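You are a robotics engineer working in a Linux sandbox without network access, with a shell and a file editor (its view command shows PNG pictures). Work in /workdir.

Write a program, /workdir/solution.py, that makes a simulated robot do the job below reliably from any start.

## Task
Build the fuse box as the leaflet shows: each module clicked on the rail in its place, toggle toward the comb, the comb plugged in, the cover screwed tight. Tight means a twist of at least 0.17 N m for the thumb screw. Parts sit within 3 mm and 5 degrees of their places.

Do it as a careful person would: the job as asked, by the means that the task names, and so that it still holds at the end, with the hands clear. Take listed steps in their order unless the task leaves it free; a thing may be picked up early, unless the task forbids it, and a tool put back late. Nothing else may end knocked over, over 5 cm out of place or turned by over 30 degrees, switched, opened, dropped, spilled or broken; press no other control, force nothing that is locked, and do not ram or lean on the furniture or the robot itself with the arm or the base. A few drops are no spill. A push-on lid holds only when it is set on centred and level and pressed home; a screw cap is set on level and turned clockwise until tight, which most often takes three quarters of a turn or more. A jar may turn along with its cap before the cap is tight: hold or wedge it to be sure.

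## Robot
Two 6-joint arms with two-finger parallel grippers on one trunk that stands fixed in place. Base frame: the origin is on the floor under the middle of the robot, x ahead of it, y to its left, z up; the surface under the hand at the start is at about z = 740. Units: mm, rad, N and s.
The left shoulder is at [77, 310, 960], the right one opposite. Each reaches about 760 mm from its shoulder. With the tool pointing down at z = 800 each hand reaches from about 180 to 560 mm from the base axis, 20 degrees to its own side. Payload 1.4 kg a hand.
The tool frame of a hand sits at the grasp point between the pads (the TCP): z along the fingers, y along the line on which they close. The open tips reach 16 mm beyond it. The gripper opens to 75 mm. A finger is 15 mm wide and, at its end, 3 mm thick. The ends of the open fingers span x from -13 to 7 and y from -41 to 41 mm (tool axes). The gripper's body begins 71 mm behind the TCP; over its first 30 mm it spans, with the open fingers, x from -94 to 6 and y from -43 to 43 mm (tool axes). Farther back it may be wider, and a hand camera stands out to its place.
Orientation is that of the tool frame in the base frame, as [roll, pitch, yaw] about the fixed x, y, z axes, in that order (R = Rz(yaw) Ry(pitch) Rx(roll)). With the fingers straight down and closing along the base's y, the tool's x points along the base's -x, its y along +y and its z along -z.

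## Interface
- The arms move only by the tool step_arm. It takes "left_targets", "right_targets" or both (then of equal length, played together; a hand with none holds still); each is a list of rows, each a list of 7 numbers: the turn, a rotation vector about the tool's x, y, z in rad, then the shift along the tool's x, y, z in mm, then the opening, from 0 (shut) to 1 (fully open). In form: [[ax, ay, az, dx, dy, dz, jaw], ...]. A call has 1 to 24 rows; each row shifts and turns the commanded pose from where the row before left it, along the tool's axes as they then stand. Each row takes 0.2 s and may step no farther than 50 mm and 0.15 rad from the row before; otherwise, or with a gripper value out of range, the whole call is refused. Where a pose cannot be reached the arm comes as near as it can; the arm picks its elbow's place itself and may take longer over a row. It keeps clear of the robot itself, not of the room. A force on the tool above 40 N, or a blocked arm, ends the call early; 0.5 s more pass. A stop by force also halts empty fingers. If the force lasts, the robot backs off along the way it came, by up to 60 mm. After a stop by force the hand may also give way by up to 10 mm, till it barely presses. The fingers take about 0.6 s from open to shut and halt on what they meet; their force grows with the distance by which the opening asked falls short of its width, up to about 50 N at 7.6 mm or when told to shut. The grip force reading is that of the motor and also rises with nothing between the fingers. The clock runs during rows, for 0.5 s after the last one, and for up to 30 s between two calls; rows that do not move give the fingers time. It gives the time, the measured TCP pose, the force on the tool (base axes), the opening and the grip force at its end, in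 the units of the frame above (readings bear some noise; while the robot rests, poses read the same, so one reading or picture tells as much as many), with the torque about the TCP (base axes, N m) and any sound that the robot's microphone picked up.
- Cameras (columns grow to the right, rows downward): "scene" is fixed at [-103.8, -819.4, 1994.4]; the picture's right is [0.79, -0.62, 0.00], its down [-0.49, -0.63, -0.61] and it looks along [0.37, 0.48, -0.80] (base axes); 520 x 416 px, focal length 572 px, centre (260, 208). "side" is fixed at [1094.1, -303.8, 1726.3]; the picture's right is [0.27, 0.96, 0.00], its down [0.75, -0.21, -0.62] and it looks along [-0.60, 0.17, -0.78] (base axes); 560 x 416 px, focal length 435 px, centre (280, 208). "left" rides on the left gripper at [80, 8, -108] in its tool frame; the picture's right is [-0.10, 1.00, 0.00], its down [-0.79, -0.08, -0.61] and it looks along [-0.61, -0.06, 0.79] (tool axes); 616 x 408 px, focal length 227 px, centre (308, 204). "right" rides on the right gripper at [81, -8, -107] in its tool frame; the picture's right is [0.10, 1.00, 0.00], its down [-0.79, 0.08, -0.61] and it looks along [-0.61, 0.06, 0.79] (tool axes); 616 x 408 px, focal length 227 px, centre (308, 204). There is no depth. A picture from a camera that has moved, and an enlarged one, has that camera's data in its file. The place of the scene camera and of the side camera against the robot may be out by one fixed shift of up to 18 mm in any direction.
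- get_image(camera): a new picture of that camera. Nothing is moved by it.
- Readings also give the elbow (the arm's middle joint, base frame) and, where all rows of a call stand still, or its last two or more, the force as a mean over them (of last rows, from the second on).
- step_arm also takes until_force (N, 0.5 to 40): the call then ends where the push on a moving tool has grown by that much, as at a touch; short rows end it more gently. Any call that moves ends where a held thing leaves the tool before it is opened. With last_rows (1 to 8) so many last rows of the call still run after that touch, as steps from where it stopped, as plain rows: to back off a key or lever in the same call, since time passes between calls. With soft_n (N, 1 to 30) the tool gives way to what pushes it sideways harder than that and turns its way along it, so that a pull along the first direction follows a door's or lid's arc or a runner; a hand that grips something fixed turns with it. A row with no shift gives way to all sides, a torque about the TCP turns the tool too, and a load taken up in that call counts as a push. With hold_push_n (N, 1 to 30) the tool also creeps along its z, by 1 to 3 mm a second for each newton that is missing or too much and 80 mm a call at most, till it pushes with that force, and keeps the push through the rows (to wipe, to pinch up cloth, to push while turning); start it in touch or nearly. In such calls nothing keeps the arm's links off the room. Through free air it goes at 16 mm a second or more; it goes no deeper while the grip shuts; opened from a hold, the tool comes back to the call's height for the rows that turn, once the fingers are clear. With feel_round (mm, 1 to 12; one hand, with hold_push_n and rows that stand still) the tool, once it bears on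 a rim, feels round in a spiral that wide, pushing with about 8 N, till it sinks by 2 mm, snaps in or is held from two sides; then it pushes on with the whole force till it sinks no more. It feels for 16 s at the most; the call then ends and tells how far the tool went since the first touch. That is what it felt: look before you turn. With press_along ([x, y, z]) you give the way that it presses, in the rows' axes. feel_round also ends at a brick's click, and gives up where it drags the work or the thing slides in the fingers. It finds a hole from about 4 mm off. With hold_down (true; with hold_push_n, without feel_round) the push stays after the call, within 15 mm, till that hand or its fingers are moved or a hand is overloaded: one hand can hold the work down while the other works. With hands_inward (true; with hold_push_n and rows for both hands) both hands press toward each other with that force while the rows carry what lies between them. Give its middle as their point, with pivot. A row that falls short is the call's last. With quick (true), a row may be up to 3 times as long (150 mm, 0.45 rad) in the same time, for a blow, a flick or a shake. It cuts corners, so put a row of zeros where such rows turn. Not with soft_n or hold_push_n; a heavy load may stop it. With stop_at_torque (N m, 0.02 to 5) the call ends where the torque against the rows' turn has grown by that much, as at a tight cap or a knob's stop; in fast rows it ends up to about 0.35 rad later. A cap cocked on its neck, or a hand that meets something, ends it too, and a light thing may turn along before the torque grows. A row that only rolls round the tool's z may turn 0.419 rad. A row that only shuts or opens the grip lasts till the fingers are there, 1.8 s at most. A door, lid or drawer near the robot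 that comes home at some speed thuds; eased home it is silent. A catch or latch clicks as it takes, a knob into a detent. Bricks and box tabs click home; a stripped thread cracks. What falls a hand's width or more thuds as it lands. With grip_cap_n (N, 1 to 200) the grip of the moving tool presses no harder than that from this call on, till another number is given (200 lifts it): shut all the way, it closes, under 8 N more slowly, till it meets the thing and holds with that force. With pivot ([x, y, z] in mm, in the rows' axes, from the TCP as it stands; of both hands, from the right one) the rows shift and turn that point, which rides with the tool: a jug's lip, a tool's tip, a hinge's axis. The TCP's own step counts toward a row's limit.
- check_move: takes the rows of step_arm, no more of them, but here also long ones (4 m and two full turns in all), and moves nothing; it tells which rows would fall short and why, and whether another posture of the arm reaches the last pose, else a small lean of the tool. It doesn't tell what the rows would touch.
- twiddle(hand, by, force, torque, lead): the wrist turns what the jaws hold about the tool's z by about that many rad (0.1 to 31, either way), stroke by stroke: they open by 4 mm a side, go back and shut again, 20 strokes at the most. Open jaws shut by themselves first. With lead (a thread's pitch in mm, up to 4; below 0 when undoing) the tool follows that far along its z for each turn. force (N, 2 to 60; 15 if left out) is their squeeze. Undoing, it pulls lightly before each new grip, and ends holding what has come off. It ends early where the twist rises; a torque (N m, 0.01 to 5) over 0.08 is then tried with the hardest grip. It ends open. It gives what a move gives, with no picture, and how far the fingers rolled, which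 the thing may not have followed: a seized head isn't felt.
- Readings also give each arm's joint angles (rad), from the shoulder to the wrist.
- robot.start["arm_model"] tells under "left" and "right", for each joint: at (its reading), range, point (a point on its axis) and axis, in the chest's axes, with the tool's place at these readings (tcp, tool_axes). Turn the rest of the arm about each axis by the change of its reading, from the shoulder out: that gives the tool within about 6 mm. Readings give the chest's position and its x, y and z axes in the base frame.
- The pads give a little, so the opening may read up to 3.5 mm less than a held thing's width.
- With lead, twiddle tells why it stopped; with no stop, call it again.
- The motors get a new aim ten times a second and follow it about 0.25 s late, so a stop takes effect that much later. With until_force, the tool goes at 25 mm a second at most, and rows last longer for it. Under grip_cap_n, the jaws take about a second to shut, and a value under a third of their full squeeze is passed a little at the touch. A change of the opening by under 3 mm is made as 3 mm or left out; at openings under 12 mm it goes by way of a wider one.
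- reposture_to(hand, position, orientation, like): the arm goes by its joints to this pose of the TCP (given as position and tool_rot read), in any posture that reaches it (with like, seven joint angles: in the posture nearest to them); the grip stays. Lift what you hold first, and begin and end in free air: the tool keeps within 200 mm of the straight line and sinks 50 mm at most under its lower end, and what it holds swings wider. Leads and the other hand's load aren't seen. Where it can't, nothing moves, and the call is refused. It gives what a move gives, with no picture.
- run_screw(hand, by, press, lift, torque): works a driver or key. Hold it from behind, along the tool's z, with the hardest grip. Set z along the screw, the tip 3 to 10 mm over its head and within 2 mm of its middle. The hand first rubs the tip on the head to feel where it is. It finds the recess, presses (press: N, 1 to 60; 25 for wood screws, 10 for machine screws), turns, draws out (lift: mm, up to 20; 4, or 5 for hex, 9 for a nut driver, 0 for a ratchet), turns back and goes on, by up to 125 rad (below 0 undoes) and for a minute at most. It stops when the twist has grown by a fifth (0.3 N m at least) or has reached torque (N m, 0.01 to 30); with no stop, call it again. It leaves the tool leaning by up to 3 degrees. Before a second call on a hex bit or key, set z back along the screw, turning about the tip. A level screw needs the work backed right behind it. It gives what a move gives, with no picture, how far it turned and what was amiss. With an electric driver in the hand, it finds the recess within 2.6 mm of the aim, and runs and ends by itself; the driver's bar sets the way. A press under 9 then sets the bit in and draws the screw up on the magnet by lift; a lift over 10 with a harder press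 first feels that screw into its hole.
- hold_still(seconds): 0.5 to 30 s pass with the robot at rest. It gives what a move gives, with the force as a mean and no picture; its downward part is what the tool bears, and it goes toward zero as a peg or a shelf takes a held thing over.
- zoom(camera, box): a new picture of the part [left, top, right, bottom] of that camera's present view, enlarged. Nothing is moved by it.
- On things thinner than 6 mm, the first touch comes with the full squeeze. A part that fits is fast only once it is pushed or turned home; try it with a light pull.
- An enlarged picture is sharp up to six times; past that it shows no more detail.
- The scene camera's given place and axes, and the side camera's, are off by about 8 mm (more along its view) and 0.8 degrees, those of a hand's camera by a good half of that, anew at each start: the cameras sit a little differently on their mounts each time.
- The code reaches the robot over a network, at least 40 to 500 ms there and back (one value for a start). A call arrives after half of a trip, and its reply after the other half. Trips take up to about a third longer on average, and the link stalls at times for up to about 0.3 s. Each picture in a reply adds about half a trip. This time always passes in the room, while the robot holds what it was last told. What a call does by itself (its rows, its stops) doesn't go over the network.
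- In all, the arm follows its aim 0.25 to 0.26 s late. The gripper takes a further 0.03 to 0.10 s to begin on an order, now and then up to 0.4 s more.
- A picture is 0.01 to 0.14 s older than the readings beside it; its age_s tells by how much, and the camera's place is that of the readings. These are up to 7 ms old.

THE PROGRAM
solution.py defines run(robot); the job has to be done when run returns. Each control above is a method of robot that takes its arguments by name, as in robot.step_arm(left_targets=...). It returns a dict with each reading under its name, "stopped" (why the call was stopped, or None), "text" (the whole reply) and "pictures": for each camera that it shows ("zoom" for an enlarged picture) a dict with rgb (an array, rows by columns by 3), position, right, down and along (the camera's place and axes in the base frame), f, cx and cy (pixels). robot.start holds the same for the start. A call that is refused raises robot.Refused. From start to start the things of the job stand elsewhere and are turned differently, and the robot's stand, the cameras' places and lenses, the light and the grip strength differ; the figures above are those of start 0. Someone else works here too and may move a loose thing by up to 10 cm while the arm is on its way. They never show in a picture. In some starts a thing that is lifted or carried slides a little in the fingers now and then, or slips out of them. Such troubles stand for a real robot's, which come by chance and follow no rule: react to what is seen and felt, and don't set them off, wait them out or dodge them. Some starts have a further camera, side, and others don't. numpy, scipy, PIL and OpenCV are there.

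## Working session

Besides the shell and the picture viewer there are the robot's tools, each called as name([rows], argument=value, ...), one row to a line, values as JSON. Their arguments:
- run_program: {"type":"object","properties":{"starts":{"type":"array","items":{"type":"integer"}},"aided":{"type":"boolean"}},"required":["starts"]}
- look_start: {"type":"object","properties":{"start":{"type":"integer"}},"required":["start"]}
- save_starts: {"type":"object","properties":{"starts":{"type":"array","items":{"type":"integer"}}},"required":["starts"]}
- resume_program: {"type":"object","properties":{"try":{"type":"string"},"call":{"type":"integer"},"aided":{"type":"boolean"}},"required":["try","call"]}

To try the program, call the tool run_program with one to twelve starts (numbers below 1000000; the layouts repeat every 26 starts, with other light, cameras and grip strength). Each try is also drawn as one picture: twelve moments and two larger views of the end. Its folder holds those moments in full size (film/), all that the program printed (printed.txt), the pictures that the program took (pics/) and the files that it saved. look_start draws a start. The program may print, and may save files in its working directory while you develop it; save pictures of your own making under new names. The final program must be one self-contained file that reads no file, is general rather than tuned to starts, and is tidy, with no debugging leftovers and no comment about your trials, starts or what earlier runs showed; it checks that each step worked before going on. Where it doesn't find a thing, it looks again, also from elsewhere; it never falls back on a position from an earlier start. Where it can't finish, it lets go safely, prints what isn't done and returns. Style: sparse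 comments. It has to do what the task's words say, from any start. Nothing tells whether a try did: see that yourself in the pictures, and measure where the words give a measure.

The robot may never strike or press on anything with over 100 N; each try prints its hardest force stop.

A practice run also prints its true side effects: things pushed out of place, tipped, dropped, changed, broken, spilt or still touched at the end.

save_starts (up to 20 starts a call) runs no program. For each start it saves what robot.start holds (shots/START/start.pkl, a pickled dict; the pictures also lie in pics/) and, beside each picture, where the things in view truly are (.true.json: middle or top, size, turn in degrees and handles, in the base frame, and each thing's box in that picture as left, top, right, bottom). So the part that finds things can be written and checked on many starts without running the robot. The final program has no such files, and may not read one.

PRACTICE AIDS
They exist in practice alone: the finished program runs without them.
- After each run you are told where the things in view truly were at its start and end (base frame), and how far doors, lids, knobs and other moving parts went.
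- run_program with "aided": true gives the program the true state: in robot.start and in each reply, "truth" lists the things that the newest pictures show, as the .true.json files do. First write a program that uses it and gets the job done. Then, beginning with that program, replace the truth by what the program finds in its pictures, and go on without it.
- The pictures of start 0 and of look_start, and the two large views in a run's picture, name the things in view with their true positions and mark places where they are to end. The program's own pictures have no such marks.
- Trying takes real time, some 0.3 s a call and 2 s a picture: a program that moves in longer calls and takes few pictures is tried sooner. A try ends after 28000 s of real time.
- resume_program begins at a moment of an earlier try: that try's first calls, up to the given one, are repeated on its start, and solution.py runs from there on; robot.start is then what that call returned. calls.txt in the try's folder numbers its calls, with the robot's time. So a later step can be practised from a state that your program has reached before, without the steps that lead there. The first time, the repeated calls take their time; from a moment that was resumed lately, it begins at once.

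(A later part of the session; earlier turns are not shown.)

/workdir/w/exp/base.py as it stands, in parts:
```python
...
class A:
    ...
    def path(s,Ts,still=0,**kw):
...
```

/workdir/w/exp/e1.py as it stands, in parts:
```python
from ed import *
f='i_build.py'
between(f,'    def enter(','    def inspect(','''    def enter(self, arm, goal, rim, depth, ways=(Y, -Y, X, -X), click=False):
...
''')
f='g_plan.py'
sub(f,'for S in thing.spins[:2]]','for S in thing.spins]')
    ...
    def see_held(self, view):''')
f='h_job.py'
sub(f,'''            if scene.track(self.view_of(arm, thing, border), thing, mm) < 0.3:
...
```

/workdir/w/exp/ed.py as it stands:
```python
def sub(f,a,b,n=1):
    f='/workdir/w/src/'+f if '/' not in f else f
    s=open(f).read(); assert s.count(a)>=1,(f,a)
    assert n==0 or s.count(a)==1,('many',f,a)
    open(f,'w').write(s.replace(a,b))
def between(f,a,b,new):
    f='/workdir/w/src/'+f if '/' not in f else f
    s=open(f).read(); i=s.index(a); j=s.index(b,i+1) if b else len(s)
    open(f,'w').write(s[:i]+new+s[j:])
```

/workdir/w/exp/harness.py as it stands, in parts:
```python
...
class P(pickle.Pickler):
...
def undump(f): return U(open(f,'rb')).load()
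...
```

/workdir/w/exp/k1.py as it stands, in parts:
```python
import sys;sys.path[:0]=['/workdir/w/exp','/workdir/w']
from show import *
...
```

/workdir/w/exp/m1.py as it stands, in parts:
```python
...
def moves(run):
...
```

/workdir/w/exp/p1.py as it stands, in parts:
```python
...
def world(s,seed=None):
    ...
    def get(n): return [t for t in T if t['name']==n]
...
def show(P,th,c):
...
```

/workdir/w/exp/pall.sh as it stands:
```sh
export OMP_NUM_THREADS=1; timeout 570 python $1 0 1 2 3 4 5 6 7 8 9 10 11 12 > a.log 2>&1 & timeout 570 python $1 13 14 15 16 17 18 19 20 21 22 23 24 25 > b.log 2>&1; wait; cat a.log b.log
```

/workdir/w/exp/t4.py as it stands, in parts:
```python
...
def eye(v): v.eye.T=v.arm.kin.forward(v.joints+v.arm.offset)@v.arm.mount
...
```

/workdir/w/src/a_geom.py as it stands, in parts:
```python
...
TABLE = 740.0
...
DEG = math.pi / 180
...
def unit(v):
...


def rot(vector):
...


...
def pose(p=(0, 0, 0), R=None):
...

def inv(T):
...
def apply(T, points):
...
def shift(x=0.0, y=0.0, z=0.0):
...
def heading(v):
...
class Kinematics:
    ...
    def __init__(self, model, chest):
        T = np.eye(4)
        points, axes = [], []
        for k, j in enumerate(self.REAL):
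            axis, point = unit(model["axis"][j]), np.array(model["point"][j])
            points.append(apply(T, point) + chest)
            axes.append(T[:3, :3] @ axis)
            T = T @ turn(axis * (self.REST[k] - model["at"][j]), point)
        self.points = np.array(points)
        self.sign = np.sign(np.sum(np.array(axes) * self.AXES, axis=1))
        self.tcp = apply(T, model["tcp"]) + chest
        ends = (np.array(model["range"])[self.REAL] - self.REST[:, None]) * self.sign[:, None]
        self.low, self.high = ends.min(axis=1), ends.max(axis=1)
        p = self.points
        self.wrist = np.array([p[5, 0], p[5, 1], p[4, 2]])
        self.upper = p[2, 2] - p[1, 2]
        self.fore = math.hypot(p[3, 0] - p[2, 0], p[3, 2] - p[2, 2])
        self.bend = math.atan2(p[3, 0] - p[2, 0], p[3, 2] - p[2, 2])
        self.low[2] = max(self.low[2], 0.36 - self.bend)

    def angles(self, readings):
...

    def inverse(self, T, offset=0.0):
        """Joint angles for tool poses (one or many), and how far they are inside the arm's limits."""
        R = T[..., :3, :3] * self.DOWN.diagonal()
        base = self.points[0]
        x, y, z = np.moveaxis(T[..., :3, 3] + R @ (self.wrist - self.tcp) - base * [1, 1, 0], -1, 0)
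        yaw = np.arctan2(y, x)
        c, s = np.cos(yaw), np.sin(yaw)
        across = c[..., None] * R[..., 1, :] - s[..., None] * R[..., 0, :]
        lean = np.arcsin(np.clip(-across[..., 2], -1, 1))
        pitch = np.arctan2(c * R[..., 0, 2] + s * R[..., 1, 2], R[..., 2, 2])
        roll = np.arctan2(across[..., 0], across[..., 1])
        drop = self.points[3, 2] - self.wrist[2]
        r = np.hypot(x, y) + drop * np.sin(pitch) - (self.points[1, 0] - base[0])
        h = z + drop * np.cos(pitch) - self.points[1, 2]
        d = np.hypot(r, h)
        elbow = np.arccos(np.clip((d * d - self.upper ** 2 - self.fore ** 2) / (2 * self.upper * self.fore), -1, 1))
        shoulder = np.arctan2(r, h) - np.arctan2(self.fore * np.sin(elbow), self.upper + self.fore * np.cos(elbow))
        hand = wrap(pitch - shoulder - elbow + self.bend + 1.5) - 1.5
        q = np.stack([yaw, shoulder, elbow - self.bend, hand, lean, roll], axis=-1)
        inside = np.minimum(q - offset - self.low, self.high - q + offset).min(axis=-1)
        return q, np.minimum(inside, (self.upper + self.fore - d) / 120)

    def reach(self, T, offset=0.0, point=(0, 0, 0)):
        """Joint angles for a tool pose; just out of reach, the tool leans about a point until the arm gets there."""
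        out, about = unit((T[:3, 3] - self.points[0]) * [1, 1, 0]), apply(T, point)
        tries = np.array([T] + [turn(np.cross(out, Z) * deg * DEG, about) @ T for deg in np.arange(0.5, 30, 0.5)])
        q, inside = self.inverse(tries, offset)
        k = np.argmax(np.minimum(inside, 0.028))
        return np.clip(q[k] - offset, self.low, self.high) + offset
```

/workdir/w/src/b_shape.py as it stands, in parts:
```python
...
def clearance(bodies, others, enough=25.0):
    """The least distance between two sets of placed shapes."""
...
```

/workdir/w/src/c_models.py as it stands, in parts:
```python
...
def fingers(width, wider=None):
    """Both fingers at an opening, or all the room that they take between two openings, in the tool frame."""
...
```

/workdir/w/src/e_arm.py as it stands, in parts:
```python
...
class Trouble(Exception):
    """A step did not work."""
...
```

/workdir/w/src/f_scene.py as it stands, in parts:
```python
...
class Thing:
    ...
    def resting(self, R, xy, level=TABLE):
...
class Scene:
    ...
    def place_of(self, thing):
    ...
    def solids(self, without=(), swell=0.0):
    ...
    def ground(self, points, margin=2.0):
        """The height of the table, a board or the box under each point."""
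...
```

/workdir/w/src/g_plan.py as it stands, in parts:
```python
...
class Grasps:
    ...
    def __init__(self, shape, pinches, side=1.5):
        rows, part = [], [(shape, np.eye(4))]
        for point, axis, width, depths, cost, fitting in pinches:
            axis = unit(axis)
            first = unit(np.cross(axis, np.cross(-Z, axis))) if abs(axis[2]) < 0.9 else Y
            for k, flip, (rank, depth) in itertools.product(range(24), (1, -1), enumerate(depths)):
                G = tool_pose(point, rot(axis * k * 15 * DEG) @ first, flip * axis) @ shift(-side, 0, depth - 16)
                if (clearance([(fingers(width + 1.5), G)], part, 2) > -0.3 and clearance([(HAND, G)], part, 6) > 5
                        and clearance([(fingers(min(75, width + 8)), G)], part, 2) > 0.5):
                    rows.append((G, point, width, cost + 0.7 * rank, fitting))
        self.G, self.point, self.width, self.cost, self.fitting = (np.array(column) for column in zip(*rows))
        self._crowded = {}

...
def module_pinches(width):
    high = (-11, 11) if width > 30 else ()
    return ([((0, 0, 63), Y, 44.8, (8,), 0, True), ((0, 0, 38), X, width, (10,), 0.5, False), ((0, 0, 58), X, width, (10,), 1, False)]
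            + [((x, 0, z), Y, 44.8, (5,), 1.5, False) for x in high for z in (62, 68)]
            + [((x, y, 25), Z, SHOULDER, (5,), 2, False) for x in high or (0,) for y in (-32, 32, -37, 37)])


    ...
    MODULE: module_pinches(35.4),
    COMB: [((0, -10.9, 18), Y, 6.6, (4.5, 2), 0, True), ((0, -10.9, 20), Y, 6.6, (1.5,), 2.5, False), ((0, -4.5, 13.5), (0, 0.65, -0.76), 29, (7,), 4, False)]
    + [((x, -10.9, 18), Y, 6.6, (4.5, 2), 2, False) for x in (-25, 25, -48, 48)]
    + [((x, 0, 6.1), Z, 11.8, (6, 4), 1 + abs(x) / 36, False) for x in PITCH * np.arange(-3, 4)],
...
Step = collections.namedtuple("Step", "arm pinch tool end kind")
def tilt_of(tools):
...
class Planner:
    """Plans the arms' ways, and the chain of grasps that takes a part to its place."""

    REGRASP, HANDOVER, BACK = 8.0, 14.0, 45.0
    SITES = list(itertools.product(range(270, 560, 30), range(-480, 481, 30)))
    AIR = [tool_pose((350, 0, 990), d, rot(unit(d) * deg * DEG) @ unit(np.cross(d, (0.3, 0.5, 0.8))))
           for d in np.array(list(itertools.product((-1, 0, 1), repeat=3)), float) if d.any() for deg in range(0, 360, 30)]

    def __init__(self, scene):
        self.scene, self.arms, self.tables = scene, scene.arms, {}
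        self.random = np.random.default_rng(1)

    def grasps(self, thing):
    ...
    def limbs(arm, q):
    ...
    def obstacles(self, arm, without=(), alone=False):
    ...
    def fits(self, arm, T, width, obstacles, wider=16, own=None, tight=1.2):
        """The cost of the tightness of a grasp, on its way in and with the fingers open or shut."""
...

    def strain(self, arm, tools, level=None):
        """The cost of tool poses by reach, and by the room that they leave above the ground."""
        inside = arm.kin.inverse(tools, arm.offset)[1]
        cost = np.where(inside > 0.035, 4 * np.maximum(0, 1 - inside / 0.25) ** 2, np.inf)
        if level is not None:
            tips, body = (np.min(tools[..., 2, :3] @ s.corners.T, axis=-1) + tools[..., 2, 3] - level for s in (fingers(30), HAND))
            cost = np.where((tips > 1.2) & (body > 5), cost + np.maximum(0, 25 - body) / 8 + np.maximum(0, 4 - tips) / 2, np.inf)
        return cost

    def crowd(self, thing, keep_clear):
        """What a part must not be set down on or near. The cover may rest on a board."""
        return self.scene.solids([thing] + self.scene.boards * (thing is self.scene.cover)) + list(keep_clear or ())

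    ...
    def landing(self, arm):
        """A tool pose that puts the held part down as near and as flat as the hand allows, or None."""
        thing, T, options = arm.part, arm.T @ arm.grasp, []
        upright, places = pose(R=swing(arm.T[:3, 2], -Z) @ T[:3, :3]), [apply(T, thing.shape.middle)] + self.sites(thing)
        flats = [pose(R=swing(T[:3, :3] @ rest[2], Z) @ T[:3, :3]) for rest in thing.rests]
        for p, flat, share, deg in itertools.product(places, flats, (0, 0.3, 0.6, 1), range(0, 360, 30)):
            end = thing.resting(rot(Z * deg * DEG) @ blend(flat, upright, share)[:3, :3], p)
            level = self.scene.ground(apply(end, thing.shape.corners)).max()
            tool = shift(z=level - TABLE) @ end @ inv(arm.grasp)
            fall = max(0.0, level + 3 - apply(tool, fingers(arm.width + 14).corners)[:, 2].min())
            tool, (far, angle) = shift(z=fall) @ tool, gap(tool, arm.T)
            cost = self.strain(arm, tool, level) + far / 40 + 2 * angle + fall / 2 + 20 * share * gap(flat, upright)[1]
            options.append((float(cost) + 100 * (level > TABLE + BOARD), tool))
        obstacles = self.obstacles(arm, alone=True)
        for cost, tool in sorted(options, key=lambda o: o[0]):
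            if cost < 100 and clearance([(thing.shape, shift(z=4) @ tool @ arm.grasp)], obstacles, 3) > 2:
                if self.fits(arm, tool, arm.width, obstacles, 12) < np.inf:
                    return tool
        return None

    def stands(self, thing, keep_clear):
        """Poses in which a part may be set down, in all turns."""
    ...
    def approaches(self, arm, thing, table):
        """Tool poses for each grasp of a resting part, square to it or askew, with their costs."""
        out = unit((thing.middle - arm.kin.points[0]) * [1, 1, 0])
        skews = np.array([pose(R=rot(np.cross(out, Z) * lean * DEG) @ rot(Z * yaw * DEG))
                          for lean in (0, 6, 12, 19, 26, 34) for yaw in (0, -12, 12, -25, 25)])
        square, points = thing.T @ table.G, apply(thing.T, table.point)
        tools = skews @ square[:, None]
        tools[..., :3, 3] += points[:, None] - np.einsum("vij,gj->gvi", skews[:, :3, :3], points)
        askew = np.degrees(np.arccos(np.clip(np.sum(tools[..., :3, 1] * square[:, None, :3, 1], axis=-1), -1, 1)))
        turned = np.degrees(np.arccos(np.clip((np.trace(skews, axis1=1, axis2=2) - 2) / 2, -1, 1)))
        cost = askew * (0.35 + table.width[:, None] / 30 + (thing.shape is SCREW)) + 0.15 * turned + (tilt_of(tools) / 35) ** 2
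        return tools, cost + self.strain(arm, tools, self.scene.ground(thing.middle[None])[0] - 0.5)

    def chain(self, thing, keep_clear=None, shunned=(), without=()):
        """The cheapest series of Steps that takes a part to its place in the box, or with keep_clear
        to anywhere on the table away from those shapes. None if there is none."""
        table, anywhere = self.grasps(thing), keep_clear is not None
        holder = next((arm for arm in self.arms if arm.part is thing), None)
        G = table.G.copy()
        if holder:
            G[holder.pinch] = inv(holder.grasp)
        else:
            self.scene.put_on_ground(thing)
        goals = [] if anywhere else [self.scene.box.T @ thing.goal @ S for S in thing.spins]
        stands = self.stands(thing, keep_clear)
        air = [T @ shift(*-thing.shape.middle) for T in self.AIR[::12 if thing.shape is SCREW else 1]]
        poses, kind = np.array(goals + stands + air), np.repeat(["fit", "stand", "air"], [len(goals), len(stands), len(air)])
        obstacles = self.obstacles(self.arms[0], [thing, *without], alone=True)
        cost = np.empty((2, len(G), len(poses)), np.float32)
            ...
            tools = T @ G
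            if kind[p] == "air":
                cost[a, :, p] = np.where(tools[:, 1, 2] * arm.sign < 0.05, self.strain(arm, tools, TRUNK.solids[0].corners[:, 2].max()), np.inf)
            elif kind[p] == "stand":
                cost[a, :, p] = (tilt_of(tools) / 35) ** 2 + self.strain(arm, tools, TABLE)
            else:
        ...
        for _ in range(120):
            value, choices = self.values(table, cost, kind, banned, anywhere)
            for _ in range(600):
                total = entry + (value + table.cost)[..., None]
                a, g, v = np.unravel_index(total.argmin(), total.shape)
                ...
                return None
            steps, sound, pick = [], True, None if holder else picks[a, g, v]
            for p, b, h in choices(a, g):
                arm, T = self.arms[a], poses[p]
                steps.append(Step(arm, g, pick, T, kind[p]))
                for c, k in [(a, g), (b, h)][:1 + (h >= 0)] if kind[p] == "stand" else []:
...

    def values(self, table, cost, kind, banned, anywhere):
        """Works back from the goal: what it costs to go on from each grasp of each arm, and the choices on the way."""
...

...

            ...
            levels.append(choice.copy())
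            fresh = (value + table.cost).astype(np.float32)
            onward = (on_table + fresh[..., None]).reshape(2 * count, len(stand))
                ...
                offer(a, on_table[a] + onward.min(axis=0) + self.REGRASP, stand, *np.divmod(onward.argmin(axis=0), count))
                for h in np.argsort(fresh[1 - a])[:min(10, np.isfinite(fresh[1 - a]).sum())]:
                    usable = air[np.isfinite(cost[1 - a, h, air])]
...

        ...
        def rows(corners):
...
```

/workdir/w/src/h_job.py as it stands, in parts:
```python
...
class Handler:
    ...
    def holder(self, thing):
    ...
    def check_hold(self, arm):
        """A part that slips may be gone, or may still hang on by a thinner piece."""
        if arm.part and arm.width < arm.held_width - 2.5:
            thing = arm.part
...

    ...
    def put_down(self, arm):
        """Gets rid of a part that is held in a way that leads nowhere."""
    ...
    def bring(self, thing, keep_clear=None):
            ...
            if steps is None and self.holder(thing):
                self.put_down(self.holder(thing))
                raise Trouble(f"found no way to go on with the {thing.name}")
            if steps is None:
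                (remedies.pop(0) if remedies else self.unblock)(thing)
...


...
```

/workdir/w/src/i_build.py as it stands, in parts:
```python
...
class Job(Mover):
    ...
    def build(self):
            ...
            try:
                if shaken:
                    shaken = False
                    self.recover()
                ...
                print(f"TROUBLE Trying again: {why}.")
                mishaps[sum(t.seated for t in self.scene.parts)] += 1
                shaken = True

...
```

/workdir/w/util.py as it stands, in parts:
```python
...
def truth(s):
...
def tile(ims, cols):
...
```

```bash
cd /workdir; awk -F'[][]' '$2>=1040 && $2<=1160' runs/042_start5/log.txt | grep -v "reversal\|box [lr]"| cut -c1-110 ; awk -F'[][]' '$2>=120 && $2<=420' runs/042_start7/log.txt | grep "chain\|closed\|held\|put down\|TROU\|detect\|set down"| cut -c1-130 | head -42; grep "firm" runs/042_start[0167]/log.txt | awk '{print $1,$3}' | cut -c15- | tr '\n' ' '
```

```text
[1040] stroke 5 [14. 13.] 13.0 [ 0.1  0.6 -1.6]
[1047] stroke 6 [10. 12.] 13.0 [ 0.1  0.3 -1.6]
[1057] stroke 7 [14. 10.] 13.0 [ 0.1 -0.6  2.9]
[1067] TROUBLE Trying again: the fingers lost the thumb screw.
[1067] == STATE trouble t 1570.4 cpu 144.46 wall 2050.02
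[1079] inspect thumb screw 0.62 [-0.2  0.5  1.9  0.7  2.4  0.4]
[1090] stroke 0 [13. 11.] 8.0 [1.3 1.3 0.6]
[1100] stroke 1 [12. 12.] 11.0 [-0.8 -1.  -2. ]
[1110] stroke 2 [13. 27.] 12.0 [ 0.3 -0.6  1.1]
[1118] TROUBLE Trying again: the fingers lost the thumb screw.
[1118] == STATE trouble t 1676.6 cpu 145.72 wall 2192.04
[1130] inspect thumb screw 0.63 [-0.4  0.8  1.   0.8  2.2  0.3]
[1142] stroke 0 [24. 25.] 10.0 [-0.3 -0.  -1. ]
[1149]   firm 30.0 [-0.5  1.2  2.3]
[1150]   firm 26.0 [0.2 0.2 2. ]
[1151]   firm 20.0 [0.4 0.  1.9]
[1152]   firm 35.0 [ 0.6 -0.8  2.2]
[1157] inspect thumb screw 0.57 [-0.5  0.5 -0.6  0.4  0.9  0. ]
[1157] == STATE thumb screw t 1741.1 cpu 146.92 wall 2282.0
[1157] chain thumb screw ['right 24.4 fit']
[134] chain blue bar ['left 11.9 stand', 'left 11.9 fit']
[148] closed blue bar 11.2 of 11.9
[151] held blue bar 0.54 0.65 [ 0.6 -0.2  0.6 -0.1  1.1  0.1]
[151] chain blue bar None
[151] put down blue bar [637.5 391.1 791.7] 35.95
[166] TROUBLE Trying again: found no way to go on with the blue bar.
[183] detect blue bar 0.54 (array([669.5, 388.5, 759.8]), array([0.3, 0.1, 1. ]))
[183] chain blue bar ['left 11.9 stand', 'left 11.9 fit']
[196] closed blue bar 11.2 of 11.9
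[199] held blue bar 0.42 0.59 [ 1.  -0.6  2.8  0.5  2.8  0.6]
[199] chain blue bar None
[199] put down blue bar [641.2 392.5 798.2] 37.64
[209] TROUBLE Trying again: found no way to go on with the blue bar.
[226] detect blue bar 0.55 (array([675.6, 390. , 759.2]), array([0.2, 0.1, 1. ]))
[226] chain blue bar ['left 11.9 stand', 'left 11.9 fit']
[240] closed blue bar 11.2 of 11.9
[243] held blue bar 0.47 0.68 [ 0.8  0.1 -0.7 -0.6  2.   0.7]
[243] chain blue bar None
[243] put down blue bar [648.5 398.2 794.8] 36.81
[257] TROUBLE Trying again: found no way to go on with the blue bar.
[275] detect blue bar 0.34 (array([675.5, 393.4, 757.3]), array([ 0.2, -0.1, -1. ]))
[282] detect blue bar 0.63 (array([673.6, 392.3, 759.1]), array([0.2, 0.1, 1. ]))
[282] chain blue bar ['left 11.9 stand', 'left 11.9 fit']
[294] closed blue bar 11.2 of 11.9
[297] held blue bar 0.39 0.7 [-0.1  0.1 -0.6 -0.4  2.   1.1]
[297] chain blue bar None
[297] put down blue bar [647.2 399.7 795.3] 36.93
[312] TROUBLE Trying again: found no way to go on with the blue bar.
[330] detect blue bar 0.54 (array([677. , 394.6, 759.2]), array([0.2, 0.1, 1. ]))
[330] chain blue bar ['left 11.9 stand', 'left 11.9 fit']
[342] closed blue bar 11.2 of 11.9
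[345] held blue bar 0.48 0.59 [ 1.7 -0.3  1.6 -0.2  4.5  0.5]
[345] chain blue bar None
[345] put down blue bar [645.3 402.1 799.8] 37.9
[359] TROUBLE Trying again: found no way to go on with the blue bar.
[376] detect blue bar 0.54 (array([673.9, 396.3, 759.7]), array([0.2, 0.1, 1. ]))
[376] chain blue bar ['left 11.9 stand', 'left 11.9 fit']
[386] closed blue bar 11.2 of 11.9
[389] held blue bar 0.46 0.63 [ 0.9 -0.   0.7 -0.3  2.6  1.2]
[389] chain blue bar ['left 11.9 stand', 'left 11.9 fit']
[393] held blue bar 0.65 0.69 [0. 0. 0. 0. 0. 0.]
[400] set down blue bar -1.8 [-1.1  3.5  1.8  1.6  0.1 -0.2]
0/log.txt:[1071] 31.0 0/log.txt:[1072] 41.0 0/log.txt:[1224] 31.0 0/log.txt:[1225] 35.0 1/log.txt:[1372] 25.0 1/log.txt:[1373] 30.0 1/log.txt:[1374] 36.0 1/log.txt:[1528] 25.0 1/log.txt:[1529] 34.0 6/log.txt:[1321] 27.0 6/log.txt:[1322] 36.0 6/log.txt:[1485] 28.0 6/log.txt:[1486] 25.0 6/log.txt:[1487] 39.0 7/log.txt:[1491] 27.0 7/log.txt:[1492] 38.0 7/log.txt:[1634] 29.0 7/log.txt:[1635] 30.0 7/log.txt:[1636] 37.0 
```

```bash
cd /workdir; cp -r w/src w/src_bak2; sed -n '1062,1068p;1113,1119p' runs/042_start5/calls.txt | cut -c1-200; python3 - <<'E'
import sys;sys.path[:0]=['/workdir/w/exp']
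from ed import *
sub('a_geom.py',"""        self.low[2] = max(self.low[2], 0.36 - self.bend)
""","""        self.low[2], self.high[3] = max(self.low[2], 0.36 - self.bend), self.high[3] - 0.025
""")
sub('a_geom.py',"""        inside = np.minimum(q - offset - self.low, self.high - q + offset).min(axis=-1)
""","""        low, high = self.limits(offset)
        inside = np.minimum(q - low, high - q).min(axis=-1)
""")
sub('a_geom.py',"""    def inverse(self, T, offset=0.0):""","""    def limits(self, offset):
        \"\"\"The joints' ranges bind both the motors' readings and the true angles.\"\"\"
        return self.low + np.maximum(offset, 0), self.high + np.minimum(offset, 0)

    def inverse(self, T, offset=0.0):""")
between('a_geom.py',"    def reach(self, T, offset=0.0","",'''    def reach(self, T, offset=0.0, point=(0, 0, 0)):
        """Joint angles for a tool pose; just out of reach, the tool turns about a point until the arm gets there."""
        q, inside = self.inverse(T, offset)
        if inside >= 0.028:
            return q
        out, about = unit((T[:3, 3] - self.points[0]) * [1, 1, 0]), apply(T, point)
        lean, roll = np.cross(out, Z), T[:3, 2]
        turns = np.arange(0, 30, 0.25)[:, None, None] * DEG * np.array([lean, -lean, roll / 2, -roll / 2, out / 2, -out / 2])
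        tries = np.tile(np.eye(4), (turns.size // 3, 1, 1))
        tries[:, :3, :3] = Rotation.from_rotvec(turns.reshape(-1, 3)).as_matrix()
        q, inside = self.inverse(shift(*about) @ tries @ shift(*-about) @ T, offset)
        return np.clip(q[np.argmax(np.minimum(inside, 0.028))], *self.limits(offset))
''')
# planner
sub('g_plan.py',"""                    rows.append((G, point, width, cost + 0.7 * rank, fitting))""",
"""                    blind = max(0.0, COVER_TOP + 65 - apply(G, (80, 0, -108))[2]) / 4 if shape is COVER else 0.0
                    rows.append((G, point, width, cost + 0.7 * rank + blind, fitting))""")
sub('g_plan.py',"""            + [((x, y, 25), Z, SHOULDER, (5,), 2, False) for x in high or (0,) for y in (-32, 32, -37, 37)])""",
"""            + [((x, y, 25), Z, SHOULDER, (5,), 2, False) for x in high or (0,) for y in (-32, 32, -37, 37)]
            + [((x, y, z), Y, 23.1, (2,), 8, False) for x in high or (0,) for y in (-29.45, 29.45) for z in (1.5, 3)])""")
between('g_plan.py',"    def strain(self, arm, tools, level=None):","    def crowd(",'''    def strain(self, arm, tools, level=None, lax=0.0):
        """The cost of tool poses by reach, and by the room that they leave above the ground."""
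        inside = arm.kin.inverse(tools, arm.offset)[1]
        cost = np.where(inside > 0.035 - lax / 80, 4 * np.maximum(0, 1 - inside / 0.25) ** 2, np.inf)
        if level is not None:
            tips, body = (np.min(tools[..., 2, :3] @ s.corners.T, axis=-1) + tools[..., 2, 3] - level for s in (fingers(30), HAND))
            cost += np.where((tips > 1.2 - lax) & (body > 7 - lax), np.maximum(0, 25 - body) / 8 + np.maximum(0, 4 - tips) / 2, np.inf)
        return cost

''')
sub('g_plan.py',"""            options.append((float(cost) + 100 * (level > TABLE + BOARD), tool))""",
"""            options.append((float(cost) + max(0.0, np.linalg.norm(p[:2]) - 560) / 6 + 100 * (level > TABLE + BOARD), tool))""")
sub('g_plan.py',"""        return tools, cost + self.strain(arm, tools, self.scene""","""        cost[table.width[:, None] * np.sin(askew * DEG) > 12] = np.inf
        return tools, cost + self.strain(arm, tools, self.scene""")
sub('g_plan.py',"""        G = table.G.copy()
        if holder:
            G[holder.pinch] = inv(holder.grasp)
""","""        G, lax, dice = table.G.copy(), np.zeros((2, len(table.G))), np.random.default_rng(self.mishaps)
        price = table.cost + min(self.mishaps, 4) * dice.random(len(G))
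        if holder:
            G[holder.pinch], lax[self.arms.index(holder), holder.pinch] = inv(holder.grasp), 4
""")
sub('g_plan.py',"""                cost[a, :, p] = np.where(tools[:, 1, 2] * arm.sign < 0.05, self.strain(arm, tools, TRUNK.solids[0].corners[:, 2].max()), np.inf)
""","""                free = (tools[:, 1, 2] * arm.sign < 0.05) & (arm.kin.inverse(tools, arm.offset)[1] > 0.12 - lax[a] / 60)
                cost[a, :, p] = np.where(free, self.strain(arm, tools, TRUNK.solids[0].corners[:, 2].max()), np.inf)
""")
sub('g_plan.py',"** 2 + self.strain(arm, tools, TABLE)","** 2 + self.strain(arm, tools, TABLE, lax[a])")
sub('g_plan.py',"""        if holder:
            picks, entry = None""","""        cost += min(self.mishaps, 4) * dice.random(len(poses)).astype(np.float32) * (kind != "fit")
        if holder:
            picks, entry = None""")
sub('g_plan.py',"self.values(table, cost, kind, banned, anywhere)","self.values(table, price, cost, kind, banned, anywhere)")
sub('g_plan.py',"total = entry + (value + table.cost)[..., None]","total = entry + (value + price)[..., None]")
sub('g_plan.py',"def values(self, table, cost, kind,","def values(self, table, price, cost, kind,")
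sub('g_plan.py',"fresh = (value + table.cost).astype","fresh = (value + price).astype")
sub('g_plan.py',"        self.random = np.random.default_rng(1)","        self.random, self.mishaps = np.random.default_rng(1), 0")
sub('g_plan.py',"""        to anywhere on the table away from those shapes. None if there is none.\"\"\"""","""        to anywhere on the table away from those shapes. None if there is none. Each mishap shuffles the costs a little.\"\"\"""")
sub('i_build.py',"""            try:
                if shaken:""","""            stage = sum(t.seated for t in self.scene.parts)
            self.planner.mishaps = mishaps[stage]
            try:
                if shaken:""")
sub('i_build.py',"mishaps[sum(t.seated for t in self.scene.parts)] += 1","mishaps[stage] += 1")
sub('h_job.py',"""                self.put_down(self.holder(thing))
                raise Trouble(f"found no way to go on with the {thing.name}")
            if steps is None:""","""                self.put_down(self.holder(thing))
                continue
            if steps is None:""")
E
cat > w/exp/p2.py <<'E'
from p1 import *
tables={}
for s in [int(x) for x in sys.argv[1:]]:
    S=world(s);P=Planner(S);P.tables=tables;y=S.box.T[1,3];S.box.T=pose([335,np.clip(y+100,0,30),740],rot(Z*-90*DEG));t0=time.time();o=[]
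    for th in S.parts:
        if clearance([(th.shape,th.T)],[(BOX,S.box.T)])<15: th.T=shift(*(sorted([Q[:3,3] for Q in P.stands(th,None)],key=lambda p:np.linalg.norm(p-th.middle))[0]-th.middle)[:2])@th.T
    for th in S.parts:
        if th not in S.breakers:
            if th is S.module:
                yaw=[t for t in truth(s) if t['name']==th.name][0]['yaw'];T0=th.T
                for k in (0,1):
                    th.T=th.resting(rot(Z*yaw*DEG)@th.rests[k],th.middle,apply(T0,th.shape.corners)[:,2].min());c=P.chain(th);r=show(P,th,c)
                    if c is None or 'k' in r or 'w23' in r: o.append(f'mod{k}[{r}]')
            else:
                c=P.chain(th);r=show(P,th,c)
                if c is None or (th is S.cover and len(c)>1) or len(c)>2 or 'k' in r: o.append(f'{th.name[:3]+th.name[-3:]}[{r}]')
        th.seated=True
    print(s,*o,round(time.time()-t0),flush=True)
print({len(t.G) for t in tables.values()})
E
cd w/exp; bash pall.sh p2.py
```

```text
1062 1558.4 s step_arm
1063 1559.6 s step_arm
1064 1562.8 s step_arm
1065 1568.2 s step_arm
1066 1569.0 s step_arm
1067 1570.4 s step_arm
1068 1571.2 s reposture_to
1113 1667.9 s step_arm
1114 1669.2 s step_arm
1115 1670.6 s step_arm
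1116 1673.4 s step_arm
1117 1675.0 s step_arm
1118 1676.6 s step_arm
1119 1677.4 s reposture_to
0 grebar[Lw12t41k33>f15] mod0[Lw50t27k2>a41 Rw35t55>s0 Rw45t0>f0] 21
1 covver[Rw6t15>s15 Rw6t0>f0] 15
2 comomb[Rw12t0>s0 Rw12t15>a45 Lw7t55>f0] 14
3 grebar[Lw12t24k10>f15] mod0[Lw23t45k12>a57 Rw45t90>f0] mod1[NONE] covver[Rw6t15>s15 Rw6t0>f0] 15
4 blubar[NONE] grebar[Lw12t26k14>f15] covver[Rw6t20k3>f15] 14
5 blubar[Lw28t45k25>a61 Rw12t58>f15] mod1[Lw23t50k12>a76 Rw45t85>f15] 13
6 grebar[Lw12t19k22>f0] 12
7 blubar[Lw12t36k2>f30] comomb[NONE] 12
8 comomb[Rw12t0>s0 Rw12t15>a45 Lw7t55>f0] covver[Rw6t30>s30 Rw6t0>f0] 13
9 blubar[Lw12t34k34>f0] grebar[Lw28t45k12>s45 Lw28t15>a41 Rw12t55>f0] covver[Rw6t30>s30 Rw6t0>f0] 13
10 grebar[Lw12t34k31>f0] 13
11 13
12 comomb[NONE] 13
{160, 360, 524, 468, 568}
13 comomb[Rw12t0>s0 Rw12t15>a45 Lw7t55>f0] covver[Rw6t30>s30 Rw6t0>f0] thurew[NONE] 20
14 covver[Rw6t0>s0 Rw6t0>f0] 15
15 blubar[NONE] comomb[Rw12t0>s0 Rw12t15>a45 Lw7t55>f0] covver[Rw6t15>s15 Rw6t0>f0] 14
16 grebar[Lw12t42k2>f30] comomb[NONE] 15
17 blubar[NONE] covver[Rw6t0k12>f0] 15
18 blubar[Lw12t46k12>f30] comomb[Rw12t0>s0 Rw12t15>a45 Lw7t55>f0] 13
19 blubar[Lw12t9k1>f15] grebar[Lw12t19k17>f0] thurew[Rw24t36k1>f30] 12
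20 grebar[Lw12t12k11>f0] comomb[NONE] 12
21 blubar[Lw12t19k4>f15] comomb[Rw12t15>s15 Rw12t15>a45 Lw7t55>f0] 13
22 mod0[Lw45t54k15>s45 Lw45t0>f0] mod1[Lw23t49k13>a76 Rw45t90>f0] covver[Rw6t30>s30 Rw6t0>f0] 13
23 blubar[NONE] 13
24 blubar[Lw12t6k6>f0] 13
Traceback (most recent call last):
  File "/workdir/w/exp/p2.py", line 4, in <module>
    S=world(s);P=Planner(S);P.tables=tables;y=S.box.T[1,3];S.box.T=pose([335,np.clip(y+100,0,30),740],rot(Z*-90*DEG));t0=time.time();o=[]
  File "/workdir/w/exp/p1.py", line 20, in world
    for th,t in zip(S.screws,get('thumb screw')): put(th,t,th.rests[{0:0,180:1,90:3}[t['tilt']]])
                                                           ~~~~~~~~^^^^^^^^^^^^^^^^^^^^^^^^^^^^^
IndexError: list index out of range
```

```bash
cd /workdir/w; sed -i 's/{0:0,180:1,90:3}/{0:0,180:1,90:2}/' exp/p1.py; mv src src_new; cp -r src_bak2 src; cd exp; (python3 p2.py 3 4 7 12 13 > a.log 2>&1 & python3 p2.py 15 16 17 20 23 25 > b.log 2>&1; wait; cat a.log b.log); cd ..; rm -r src; mv src_new src; grep "chain" /workdir/runs/042_start4/log.txt | head -24 | cut -c1-100;  grep "chain comb" /workdir/runs/042_start7/log.txt; python3 - <<'E'
import sys;sys.path[:0]=['/workdir/w/exp']
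from p1 import *
for s,n in ((4,'neutral bar'),(15,'neutral bar'),(17,'neutral bar'),(23,'neutral bar'),(7,'busbar comb'),(12,'busbar comb'),(16,'busbar comb'),(20,'busbar comb'),(13,'thumb screw')):
    print(s,[(t['centre'],t['yaw'],t['tilt']) for t in truth(s) if t['name'] in(n,'breaker board' if 'bar'==n[-3:] else 'cover board')])
E
```

```text
3 grebar[Lw12t24k10>f15] mod0[Lw50t47k34>s30 Lw45t45>s45 Lw45t0>f0] mod1[NONE] covver[Rw6t15>s15 Rw6t0>f0] 25
4 blubar[NONE] grebar[Lw12t26k14>f15] covver[Rw6t20k3>f15] 24
7 blubar[Lw12t36k2>f30] comomb[NONE] covver[Rw6t6k1>f0] 23
12 comomb[NONE] 22
13 covver[Rw6t30>s30 Rw6t0>f0] thurew[NONE] 22
{160, 360, 400, 468, 568}
15 blubar[Lw70t45k30>s30 Lw12t0>f0] covver[Rw6t15>s15 Rw6t0>f0] 26
16 grebar[Lw12t42k2>f30] comomb[NONE] 24
17 blubar[NONE] covver[Rw6t0k12>f0] 25
20 grebar[Lw12t12k11>f0] comomb[NONE] 22
23 blubar[NONE] 21
25 covver[Rw6t27k4>f15] thurew[Rw4t0>s0 Rw24t45>s45 Rw24t0>f0] 20
{160, 360, 400, 468, 568}
[85] chain earth leakage module ['left 44.8 stand']
[102] chain earth leakage module ['left 44.8 stand']
[117] chain comb ['right 11.8 stand']
[134] chain comb ['right 11.8 stand']
[149] chain thumb screw ['right 24.4 stand']
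[161] chain thumb screw ['right 24.4 stand']
[200] chain thumb screw ['right 24.4 stand']
[213] chain thumb screw ['right 24.4 stand']
[268] chain blue bar ['left 11.9 fit']
[286] chain blue bar ['left 11.9 fit']
[314] chain green bar ['left 11.9 fit']
[317] chain green bar ['left 70.0 stand', 'left 11.9 fit']
[336] chain green bar ['left 70.0 stand', 'left 11.9 fit']
[352] chain green bar ['left 11.9 fit']
[370] chain green bar ['left 11.9 fit']
[399] chain earth leakage module ['left 44.8 stand', 'left 44.8 stand', 'right 44.8 fit']
[414] chain earth leakage module ['left 44.8 stand', 'left 44.8 stand', 'right 44.8 fit']
[430] chain earth leakage module ['left 44.8 stand', 'left 44.8 fit']
[442] chain earth leakage module ['left 44.8 stand', 'left 44.8 fit']
[458] chain earth leakage module ['left 44.8 fit']
[473] chain earth leakage module ['left 44.8 fit']
[525] chain orange breaker ['left 44.8 fit']
[539] chain orange breaker ['left 44.8 fit']
[586] chain blue breaker ['left 44.8 fit']
[1121] chain comb ['right 6.6 air', 'left 11.8 air', 'right 6.6 fit']
[1139] chain comb ['right 6.6 air', 'left 11.8 air', 'right 6.6 fit']
[1165] chain comb ['left 11.8 air', 'right 6.6 fit']
[1188] chain comb ['right 6.6 fit']
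4 [([554.0, 293.0, 749.0], -89.0, 0), ([742.0, 405.0, 754.0], -76.0, 0)]
15 [([525.0, 289.0, 749.0], -89.0, 0), ([690.0, 145.0, 754.0], -30.0, 0)]
17 [([554.0, 294.0, 749.0], -75.0, 0), ([678.0, 235.0, 766.0], -48.0, 0)]
23 [([520.0, 430.0, 749.0], -90.0, 0), ([655.0, 573.0, 746.0], -158.0, 90)]
7 [([621.0, -329.0, 766.0], -6.0, 0), ([543.0, -416.0, 754.0], -96.0, 0)]
12 [([582.0, -293.0, 766.0], 12.0, 0), ([534.0, -400.0, 754.0], -78.0, 0)]
16 [([605.0, -214.0, 766.0], -4.0, 0), ([530.0, -305.0, 754.0], -94.0, 0)]
20 [([347.0, -258.0, 747.0], -141.0, 133), ([546.0, -410.0, 754.0], -84.0, 0)]
13 [([533.0, -471.0, 754.0], -82.0, 0), ([746.0, -350.0, 755.0], -153.0, 180), ([425.0, -507.0, 767.0], -111.0, 0)]
```

```bash
cd /workdir/w/exp; cat > p3.py <<'E'
from p1 import *
tables={}
def why(s,get):
    S=world(s);P=Planner(S);P.tables=tables;y=S.box.T[1,3];S.box.T=pose([335,np.clip(y+100,0,30),740],rot(Z*-90*DEG))
    th=get(S)
    for t in S.parts:
        if t is th: break
        t.seated=True
    tb=P.grasps(th);obs=P.obstacles(S.arms[0],[th],alone=True)
    print('==',s,th.name,th.middle,'own clearance',[(round(clearance([(th.shape,shift(z=1)@th.T)],[(t.shape,S.place_of(t))],60)),t.name[:9]) for t in S.things if t is not th and clearance([(th.shape,th.T)],[(t.shape,S.place_of(t))],60)<60])
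    for arm in S.arms:
        tools,c=P.approaches(arm,th,tb);idx=np.argwhere(np.isfinite(c));idx=idx[np.argsort(c[tuple(idx.T)])]
        ok=[];reasons=collections.Counter()
        for g,v in idx[:900]:
            f=P.fits(arm,tools[g,v],tb.width[g],obs,own=(th.shape,th.T))
            if np.isfinite(f): ok.append(f'w{tb.width[g]:.0f}t{tilt_of(tools[g,v]):.0f}c{c[g,v]+f:.0f}')
            else:
                L=P.limbs(arm,arm.kin.reach(tools[g,v],arm.offset))
                hit=[t.name for t in S.things if t is not th and (clearance(L,[(t.shape,S.place_of(t))],12)<6.2 or clearance([(fingers(tb.width[g],tb.width[g]+16),tools[g,v])],[(t.shape,S.place_of(t))],3)<1.2)]
                reasons[tuple(sorted(set(hit)))]+=1
        print(' ',arm.name,len(idx),len(ok),ok[:8],reasons.most_common(3))
    t0=time.time();print('  chain',show(P,th,P.chain(th)),time.time()-t0)
if __name__=='__main__':
  for s in (4,15,17,23): why(s,lambda S:S.bars[0])
  for s in (12,20): why(s,lambda S:S.comb)
  why(13,lambda S:S.screws[0])
E
python3 p3.py 2>&1 | cut -c1-330
```

```text
== 4 blue bar [742. 405. 754.] own clearance [(32, 'breaker b')]
  left 3 0 [] [(('breaker board',), 3)]
  right 0 0 [] []
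  chain NONE 1.2045950889587402
== 15 blue bar [690. 145. 754.] own clearance [(14, 'breaker b'), (39, 'earth lea')]
  left 165 0 [] [(('blue breaker', 'yellow breaker'), 33), (('breaker board', 'earth leakage module', 'yellow breaker'), 30), (('earth leakage module', 'yellow breaker'), 29)]
  right 0 0 [] []
  chain NONE 1.0688996315002441
== 17 blue bar [678. 235. 766.] own clearance [(1, 'breaker b'), (53, 'green bar'), (26, 'blue brea'), (20, 'yellow br')]
  left 263 0 [] [(('blue breaker', 'yellow breaker'), 184), (('yellow breaker',), 39), (('blue breaker', 'orange breaker', 'yellow breaker'), 17)]
  right 0 0 [] []
  chain NONE 1.426283359527588
== 23 blue bar [655. 573. 746.] own clearance [(11, 'breaker b')]
  left 26 0 [] [(('breaker board', 'red breaker'), 8), (('breaker board',), 8), (('earth leakage module',), 3)]
  right 0 0 [] []
  chain NONE 0.8004484176635742
== 12 comb [ 582. -293.  764.] own clearance [(-5, 'cover boa'), (34, 'cover'), (21, 'thumb scr')]
  left 0 0 [] []
  right 960 16 ['w7t15c2', 'w7t21c4', 'w7t12c6', 'w7t15c11', 'w7t15c11', 'w7t21c12', 'w7t12c12', 'w7t19c13'] [(('cover board',), 663), (('cover', 'cover board'), 221)]
  chain NONE 1.1495635509490967
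== 20 comb [ 347. -258.  747.] own clearance [(23, 'cover boa'), (43, 'thumb scr'), (39, 'thumb scr')]
  left 0 0 [] []
  right 0 0 [] []
  chain NONE 0.6573596000671387
== 13 thumb screw [ 746. -350.  755.] own clearance []
  left 0 0 [] []
  right 0 0 [] []
  chain NONE 4.937049865722656
```

```bash
cd /workdir/w/exp; python3 - <<'E'
from m1 import *
np.set_printoptions(precision=3)
n=0
for d in sorted(glob.glob('/workdir/runs/0[234]*/moves.pkl')):
    r=d.split('/')[-2]
    try: M=moves(r)
    except Exception: continue
    L=[m for m in M if m[7][2]<-0.99 or m[8][2]<-1.01]
    for m in L[::max(1,len(L)//4)][:4]:
        n+=1
        if n<30: print(r,m[0],m[2],m[7],((m[8]-m[7])*1000).round())
E
cat > p4.py <<'E'
from p3 import *
S=world(20);P=Planner(S);th=S.comb;tb=P.grasps(th);tools=th.T@tb.G
for w in np.unique(tb.width):
    k=np.flatnonzero((tb.width==w)&(tilt_of(tools)<65));tips=np.min(tools[k][:,2,:3]@fingers(30).corners.T,axis=-1)+tools[k][:,2,3]-740
    print(w,len(k),sorted({(round(a),round(b,1)) for a,b in zip(tilt_of(tools[k]),tips)})[:8])
print(apply(th.T,[[0,-14.2,24],[0,-7.6,24],[0,3.8,12],[0,3.8,9.6],[0,0,0.2],[0,-14.2,9.6]])[:,2]-740)
S=world(12);P=Planner(S);y=S.box.T[1,3];S.box.T=pose([335,0,740],rot(Z*-90*DEG));th=S.comb
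for t in S.parts[:9]: t.seated=True
print(apply(inv(S.boards[1].T),th.T[:3,3]),heading((inv(S.boards[1].T)@th.T)[:3,0])/DEG)
print(show(P,th,P.chain(th)),show(P,th,P.chain(th,None,(),[S.boards[1]])))
J,_=undump(sorted(glob.glob('/workdir/runs/042_start7/state*.pkl'),key=os.path.getmtime)[2]);S=J.scene;th=S.comb
print(apply(inv(S.boards[1].T),th.T[:3,3]),heading((inv(S.boards[1].T)@th.T)[:3,0])/DEG)
E
sed -i '1s/.*/from p3 import *\nfrom harness import undump,glob,os/' p4.py; python3 p4.py 2>&1 | cut -c1-250
```

```text
030_start0 255 follow [-0.311  1.264 -1.045 -0.783  0.227  1.927] [  1. -31. -17.  17.  -1.   1.]
030_start6 221 follow [ 0.182  1.363 -1.047 -0.815 -0.601 -0.784] [ -9.  33. -30.  13.  12.  14.]
030_start6 224 follow [ 0.182  1.311 -1.107 -0.695 -0.603 -0.78 ] [ -2. -47.  14.   6. -20.  -0.]
030_start6 313 trim [ 0.3    1.349 -1.019 -0.629  0.003  1.856] [-9. -3. -2.  4. -1.  1.]
030_start6 316 follow [ 0.299  1.316 -1.131 -0.478  0.003  1.857] [ -0. -43. -11.  16.  -4.  -1.]
030_start9 257 follow [ 0.143  1.371 -0.995 -1.011 -0.208 -0.473] [-10.  42.   2. -56.   5.  -1.]
031_start0 917 follow [-0.257  1.108 -1.079 -0.082 -0.256  1.871] [  4.  37. -41.  11. -18.  17.]
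031_start0 920 follow [-0.301  1.187 -1.009 -0.173 -0.238  1.905] [ -6.   5.  20. -18.  12.  12.]
031_start0 922 trim [-0.3    1.187 -1.036 -0.167 -0.245  1.897] [ -2. -28.  18.  -7. -21. -18.]
031_start0 923 trim [-0.3    1.189 -1.037 -0.159 -0.25   1.897] [ -1.  23.  -9.  20. -19.  -2.]
031_start1 665 follow [-1.015  0.915 -1.005 -0.068  0.037 -0.52 ] [ -6.  15. -10.  21.  12.  16.]
031_start1 673 trim [-1.011  1.012 -1.027 -0.071  0.043 -0.517] [  3.  16. -12.  32.   1.   1.]
031_start1 679 trim [-1.009  0.998 -1.024 -0.069  0.044 -0.517] [  1.  -7. -10.  30.  14.   2.]
031_start1 685 trim [-1.009  0.984 -1.016 -0.07   0.04  -0.518] [ 3. -2. -5. 31.  3. -0.]
031_start4 163 follow [-0.426  1.184 -1.078 -0.358  0.391  0.916] [  0. -15.  -3.  -8.   0.  -0.]
031_start9 283 follow [ 0.242  1.321 -1.046 -0.871 -0.52  -0.69 ] [  2. -38. -30.  19.  -4.   3.]
036_start0 917 follow [-0.258  1.126 -1.11  -0.075 -0.255  1.87 ] [  4.  19.  -9.   3. -19.  18.]
036_start0 920 follow [-0.301  1.169 -1.006 -0.173 -0.255  1.902] [-5. 24.  9. -9.  4. 14.]
036_start0 922 trim [-0.3    1.182 -1.014 -0.173 -0.233  1.901] [ -2.  20.   4.  -1.  12. -18.]
036_start0 923 trim [-0.3    1.184 -1.018 -0.166 -0.241  1.897] [  0.  21.  -1.  10. -23. -17.]
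037_start0 917 follow [-0.258  1.124 -1.106 -0.078 -0.256  1.868] [  4.  21. -13.   7. -17.  19.]
037_start0 920 follow [-0.301  1.163 -0.995 -0.176 -0.255  1.902] [ -5.  24.  11. -14.   5.  15.]
037_start0 922 trim [-0.3    1.187 -1.013 -0.172 -0.236  1.907] [-2.  9. 13. -5. 15. 15.]
037_start0 923 trim [-0.3    1.185 -1.012 -0.174 -0.243  1.898] [ -0.  -3.  -6.   1. -21. -21.]
038_start0 917 follow [-0.26   1.115 -1.091 -0.079 -0.252  1.871] [  7.  30. -29.   8. -21.  16.]
038_start0 920 follow [-0.302  1.166 -0.997 -0.18  -0.252  1.907] [-5. 27.  7. -9.  1. 10.]
038_start0 922 trim [-0.294  1.178 -1.    -0.178 -0.251  1.899] [  9.  25.  -5.  -1.   2. -18.]
038_start0 923 trim [-0.294  1.176 -0.999 -0.18  -0.232  1.892] [  2.   5. -11.   3.  13. -17.]
041_start0 917 follow [-0.258  1.124 -1.105 -0.079 -0.254  1.868] [  5.  21. -15.   8. -20.  20.]
6.6 0 []
11.8 0 []
29.0 18 [(2, np.float64(-2.7)), (15, np.float64(-3.6)), (15, np.float64(-3.2)), (30, np.float64(-4.0)), (30, np.float64(-3.3)), (45, np.float64(-12.5)), (45, np.float64(-2.8)), (60, np.float64(-42.4))]
[ 5.   0.2  0.   1.6 10.8 14.8]
[-99.9  69.2  11.8] 90.0
NONE NONE
[-101.9   72.6    9.9] 89.91735301616735
```

```bash
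cd /workdir; python3 - <<'E'
import sys;sys.path[:0]=['/workdir/w/exp']
from ed import *
sub('a_geom.py',"0.36 - self.bend","0.27 - self.bend")
sub('a_geom.py',"(self.upper + self.fore - d) / 120)","(self.upper + self.fore - d) / 100)")
sub('g_plan.py',"for lean in (0, 6, 12, 19, 26, 34) for","for lean in (0, 6, 12, 19, 26, 34, 42, 50) for")
sub('g_plan.py',"""    COMB: [((0, -10.9, 18), Y, 6.6, (4.5, 2), 0, True), ((0, -10.9, 20), Y, 6.6, (1.5,), 2.5, False), ((0, -4.5, 13.5), (0, 0.65, -0.76), 29, (7,), 4, False)]
""","""    COMB: [((0, -10.9, 18), Y, 6.6, (4.5, 2), 0, True), ((0, -10.9, 20), Y, 6.6, (1.5,), 2.5, False)]
    + [((0, -4.5, 13.5), (0, 0.65, -0.76), 29, (2,), 8, False)] + [((x, 0, 2.5), X, 3.4, (4, 2.5), 5, False) for x in (0, -36, 36)]
""")
sub('h_job.py',"if arm.part and arm.width < arm.held_width - 2.5:","if arm.part and arm.width < max(arm.held_width - 2.5, 0.4 * arm.held_width):")
sub('g_plan.py',"""                total = entry + (value + price)[..., None]
""","""                total = entry + ((value if holder else np.minimum(value, self.DROP)) + price)[..., None]
""")
sub('g_plan.py',"""            steps, sound, pick = [], True, None if holder else picks[a, g, v]
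""","""            steps, sound, pick = [], True, None if holder else picks[a, g, v]
            if not np.isfinite(value[a, g]):
                return [Step(self.arms[a], g, pick, None, "anyhow")]
""")
sub('g_plan.py',"REGRASP, HANDOVER, BACK = 8.0, 14.0, 45.0","REGRASP, HANDOVER, DROP, BACK = 8.0, 14.0, 90.0, 45.0")
sub('g_plan.py',"[:min(10, np.isfinite(fresh[1 - a]).sum())]","[:min(10 + 14 * len(levels[1:]), np.isfinite(fresh[1 - a]).sum())]")
E
cd w/exp; bash pall.sh p2.py
```

```text
0 grebar[Lw12t41k33>f15] 22
1 covver[Rw6t15>s15 Rw6t0>f0] 14
2 13
3 grebar[Lw12t24k10>f15] mod0[Lw23t45k12>a57 Rw45t90>f0] mod1[NONE] covver[Rw6t15>s15 Rw6t0>f0] 13
4 blubar[Lw12t42k42>f0] grebar[Lw12t26k14>f15] covver[Rw6t20k3>f15] 13
5 blubar[Lw28t45k12>a41 Rw12t70>s30 Lw12t0>f0] mod1[Lw23t50k12>a76 Rw45t85>f15] 14
6 grebar[Lw12t19k22>f0] 15
7 blubar[Lw12t36k2>f30] comomb[Rw7t21>a58 Lw12t50>a50 Rw7t55>f0] 17
8 covver[Rw6t15>s15 Rw6t0>f0] 14
9 blubar[Lw12t34k34>f0] grebar[Lw28t45k12>s45 Lw28t15>a41 Rw12t55>f0] covver[Rw6t30>s30 Rw6t0>f0] thurew[Rw24t42k3>f30] 13
10 grebar[Lw12t44k20>f30] 13
11 13
12 comomb[Rw7t15>a58 Lw12t50>a50 Rw7t55>f0] 13
{160, 360, 524, 597, 568}
13 covver[Rw6t30>s30 Rw6t0>f0] thurew[Rw4t48k16>s15 Rw24t15>a76 Lw24t90>f0] 22
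14 covver[Rw6t0>s0 Rw6t0>f0] 14
15 blubar[NONE] covver[Rw6t15>s15 Rw6t0>f0] 14
16 grebar[Lw12t41k4>f15] comomb[Rw7t21k1>a58 Lw12t50>a50 Rw7t55>f0] 14
17 blubar[Lw12t35k33>f15] covver[Rw6t0k12>f0] 14
18 blubar[Lw12t46k12>f30] 14
19 blubar[Lw12t9k1>f15] grebar[Lw12t19k17>f0] thurew[Rw24t36k1>f30] 15
20 grebar[Lw12t12k11>f0] 16
21 blubar[Lw12t19k4>f15] 14
22 mod0[Lw45t54k15>s45 Lw45t0>f0] mod1[Lw23t49k13>a76 Rw45t90>f0] covver[Rw6t30>s30 Rw6t0>f0] 13
23 blubar[Lw28t34k12>a41 Rw12t56>s30 Lw12t0>f0] 13
24 13
25 covver[Rw6t27k4>f15] thurew[Rw4t0>s0 Rw24t45>s45 Rw24t0>f0] 13
{160, 360, 524, 597, 568}
```

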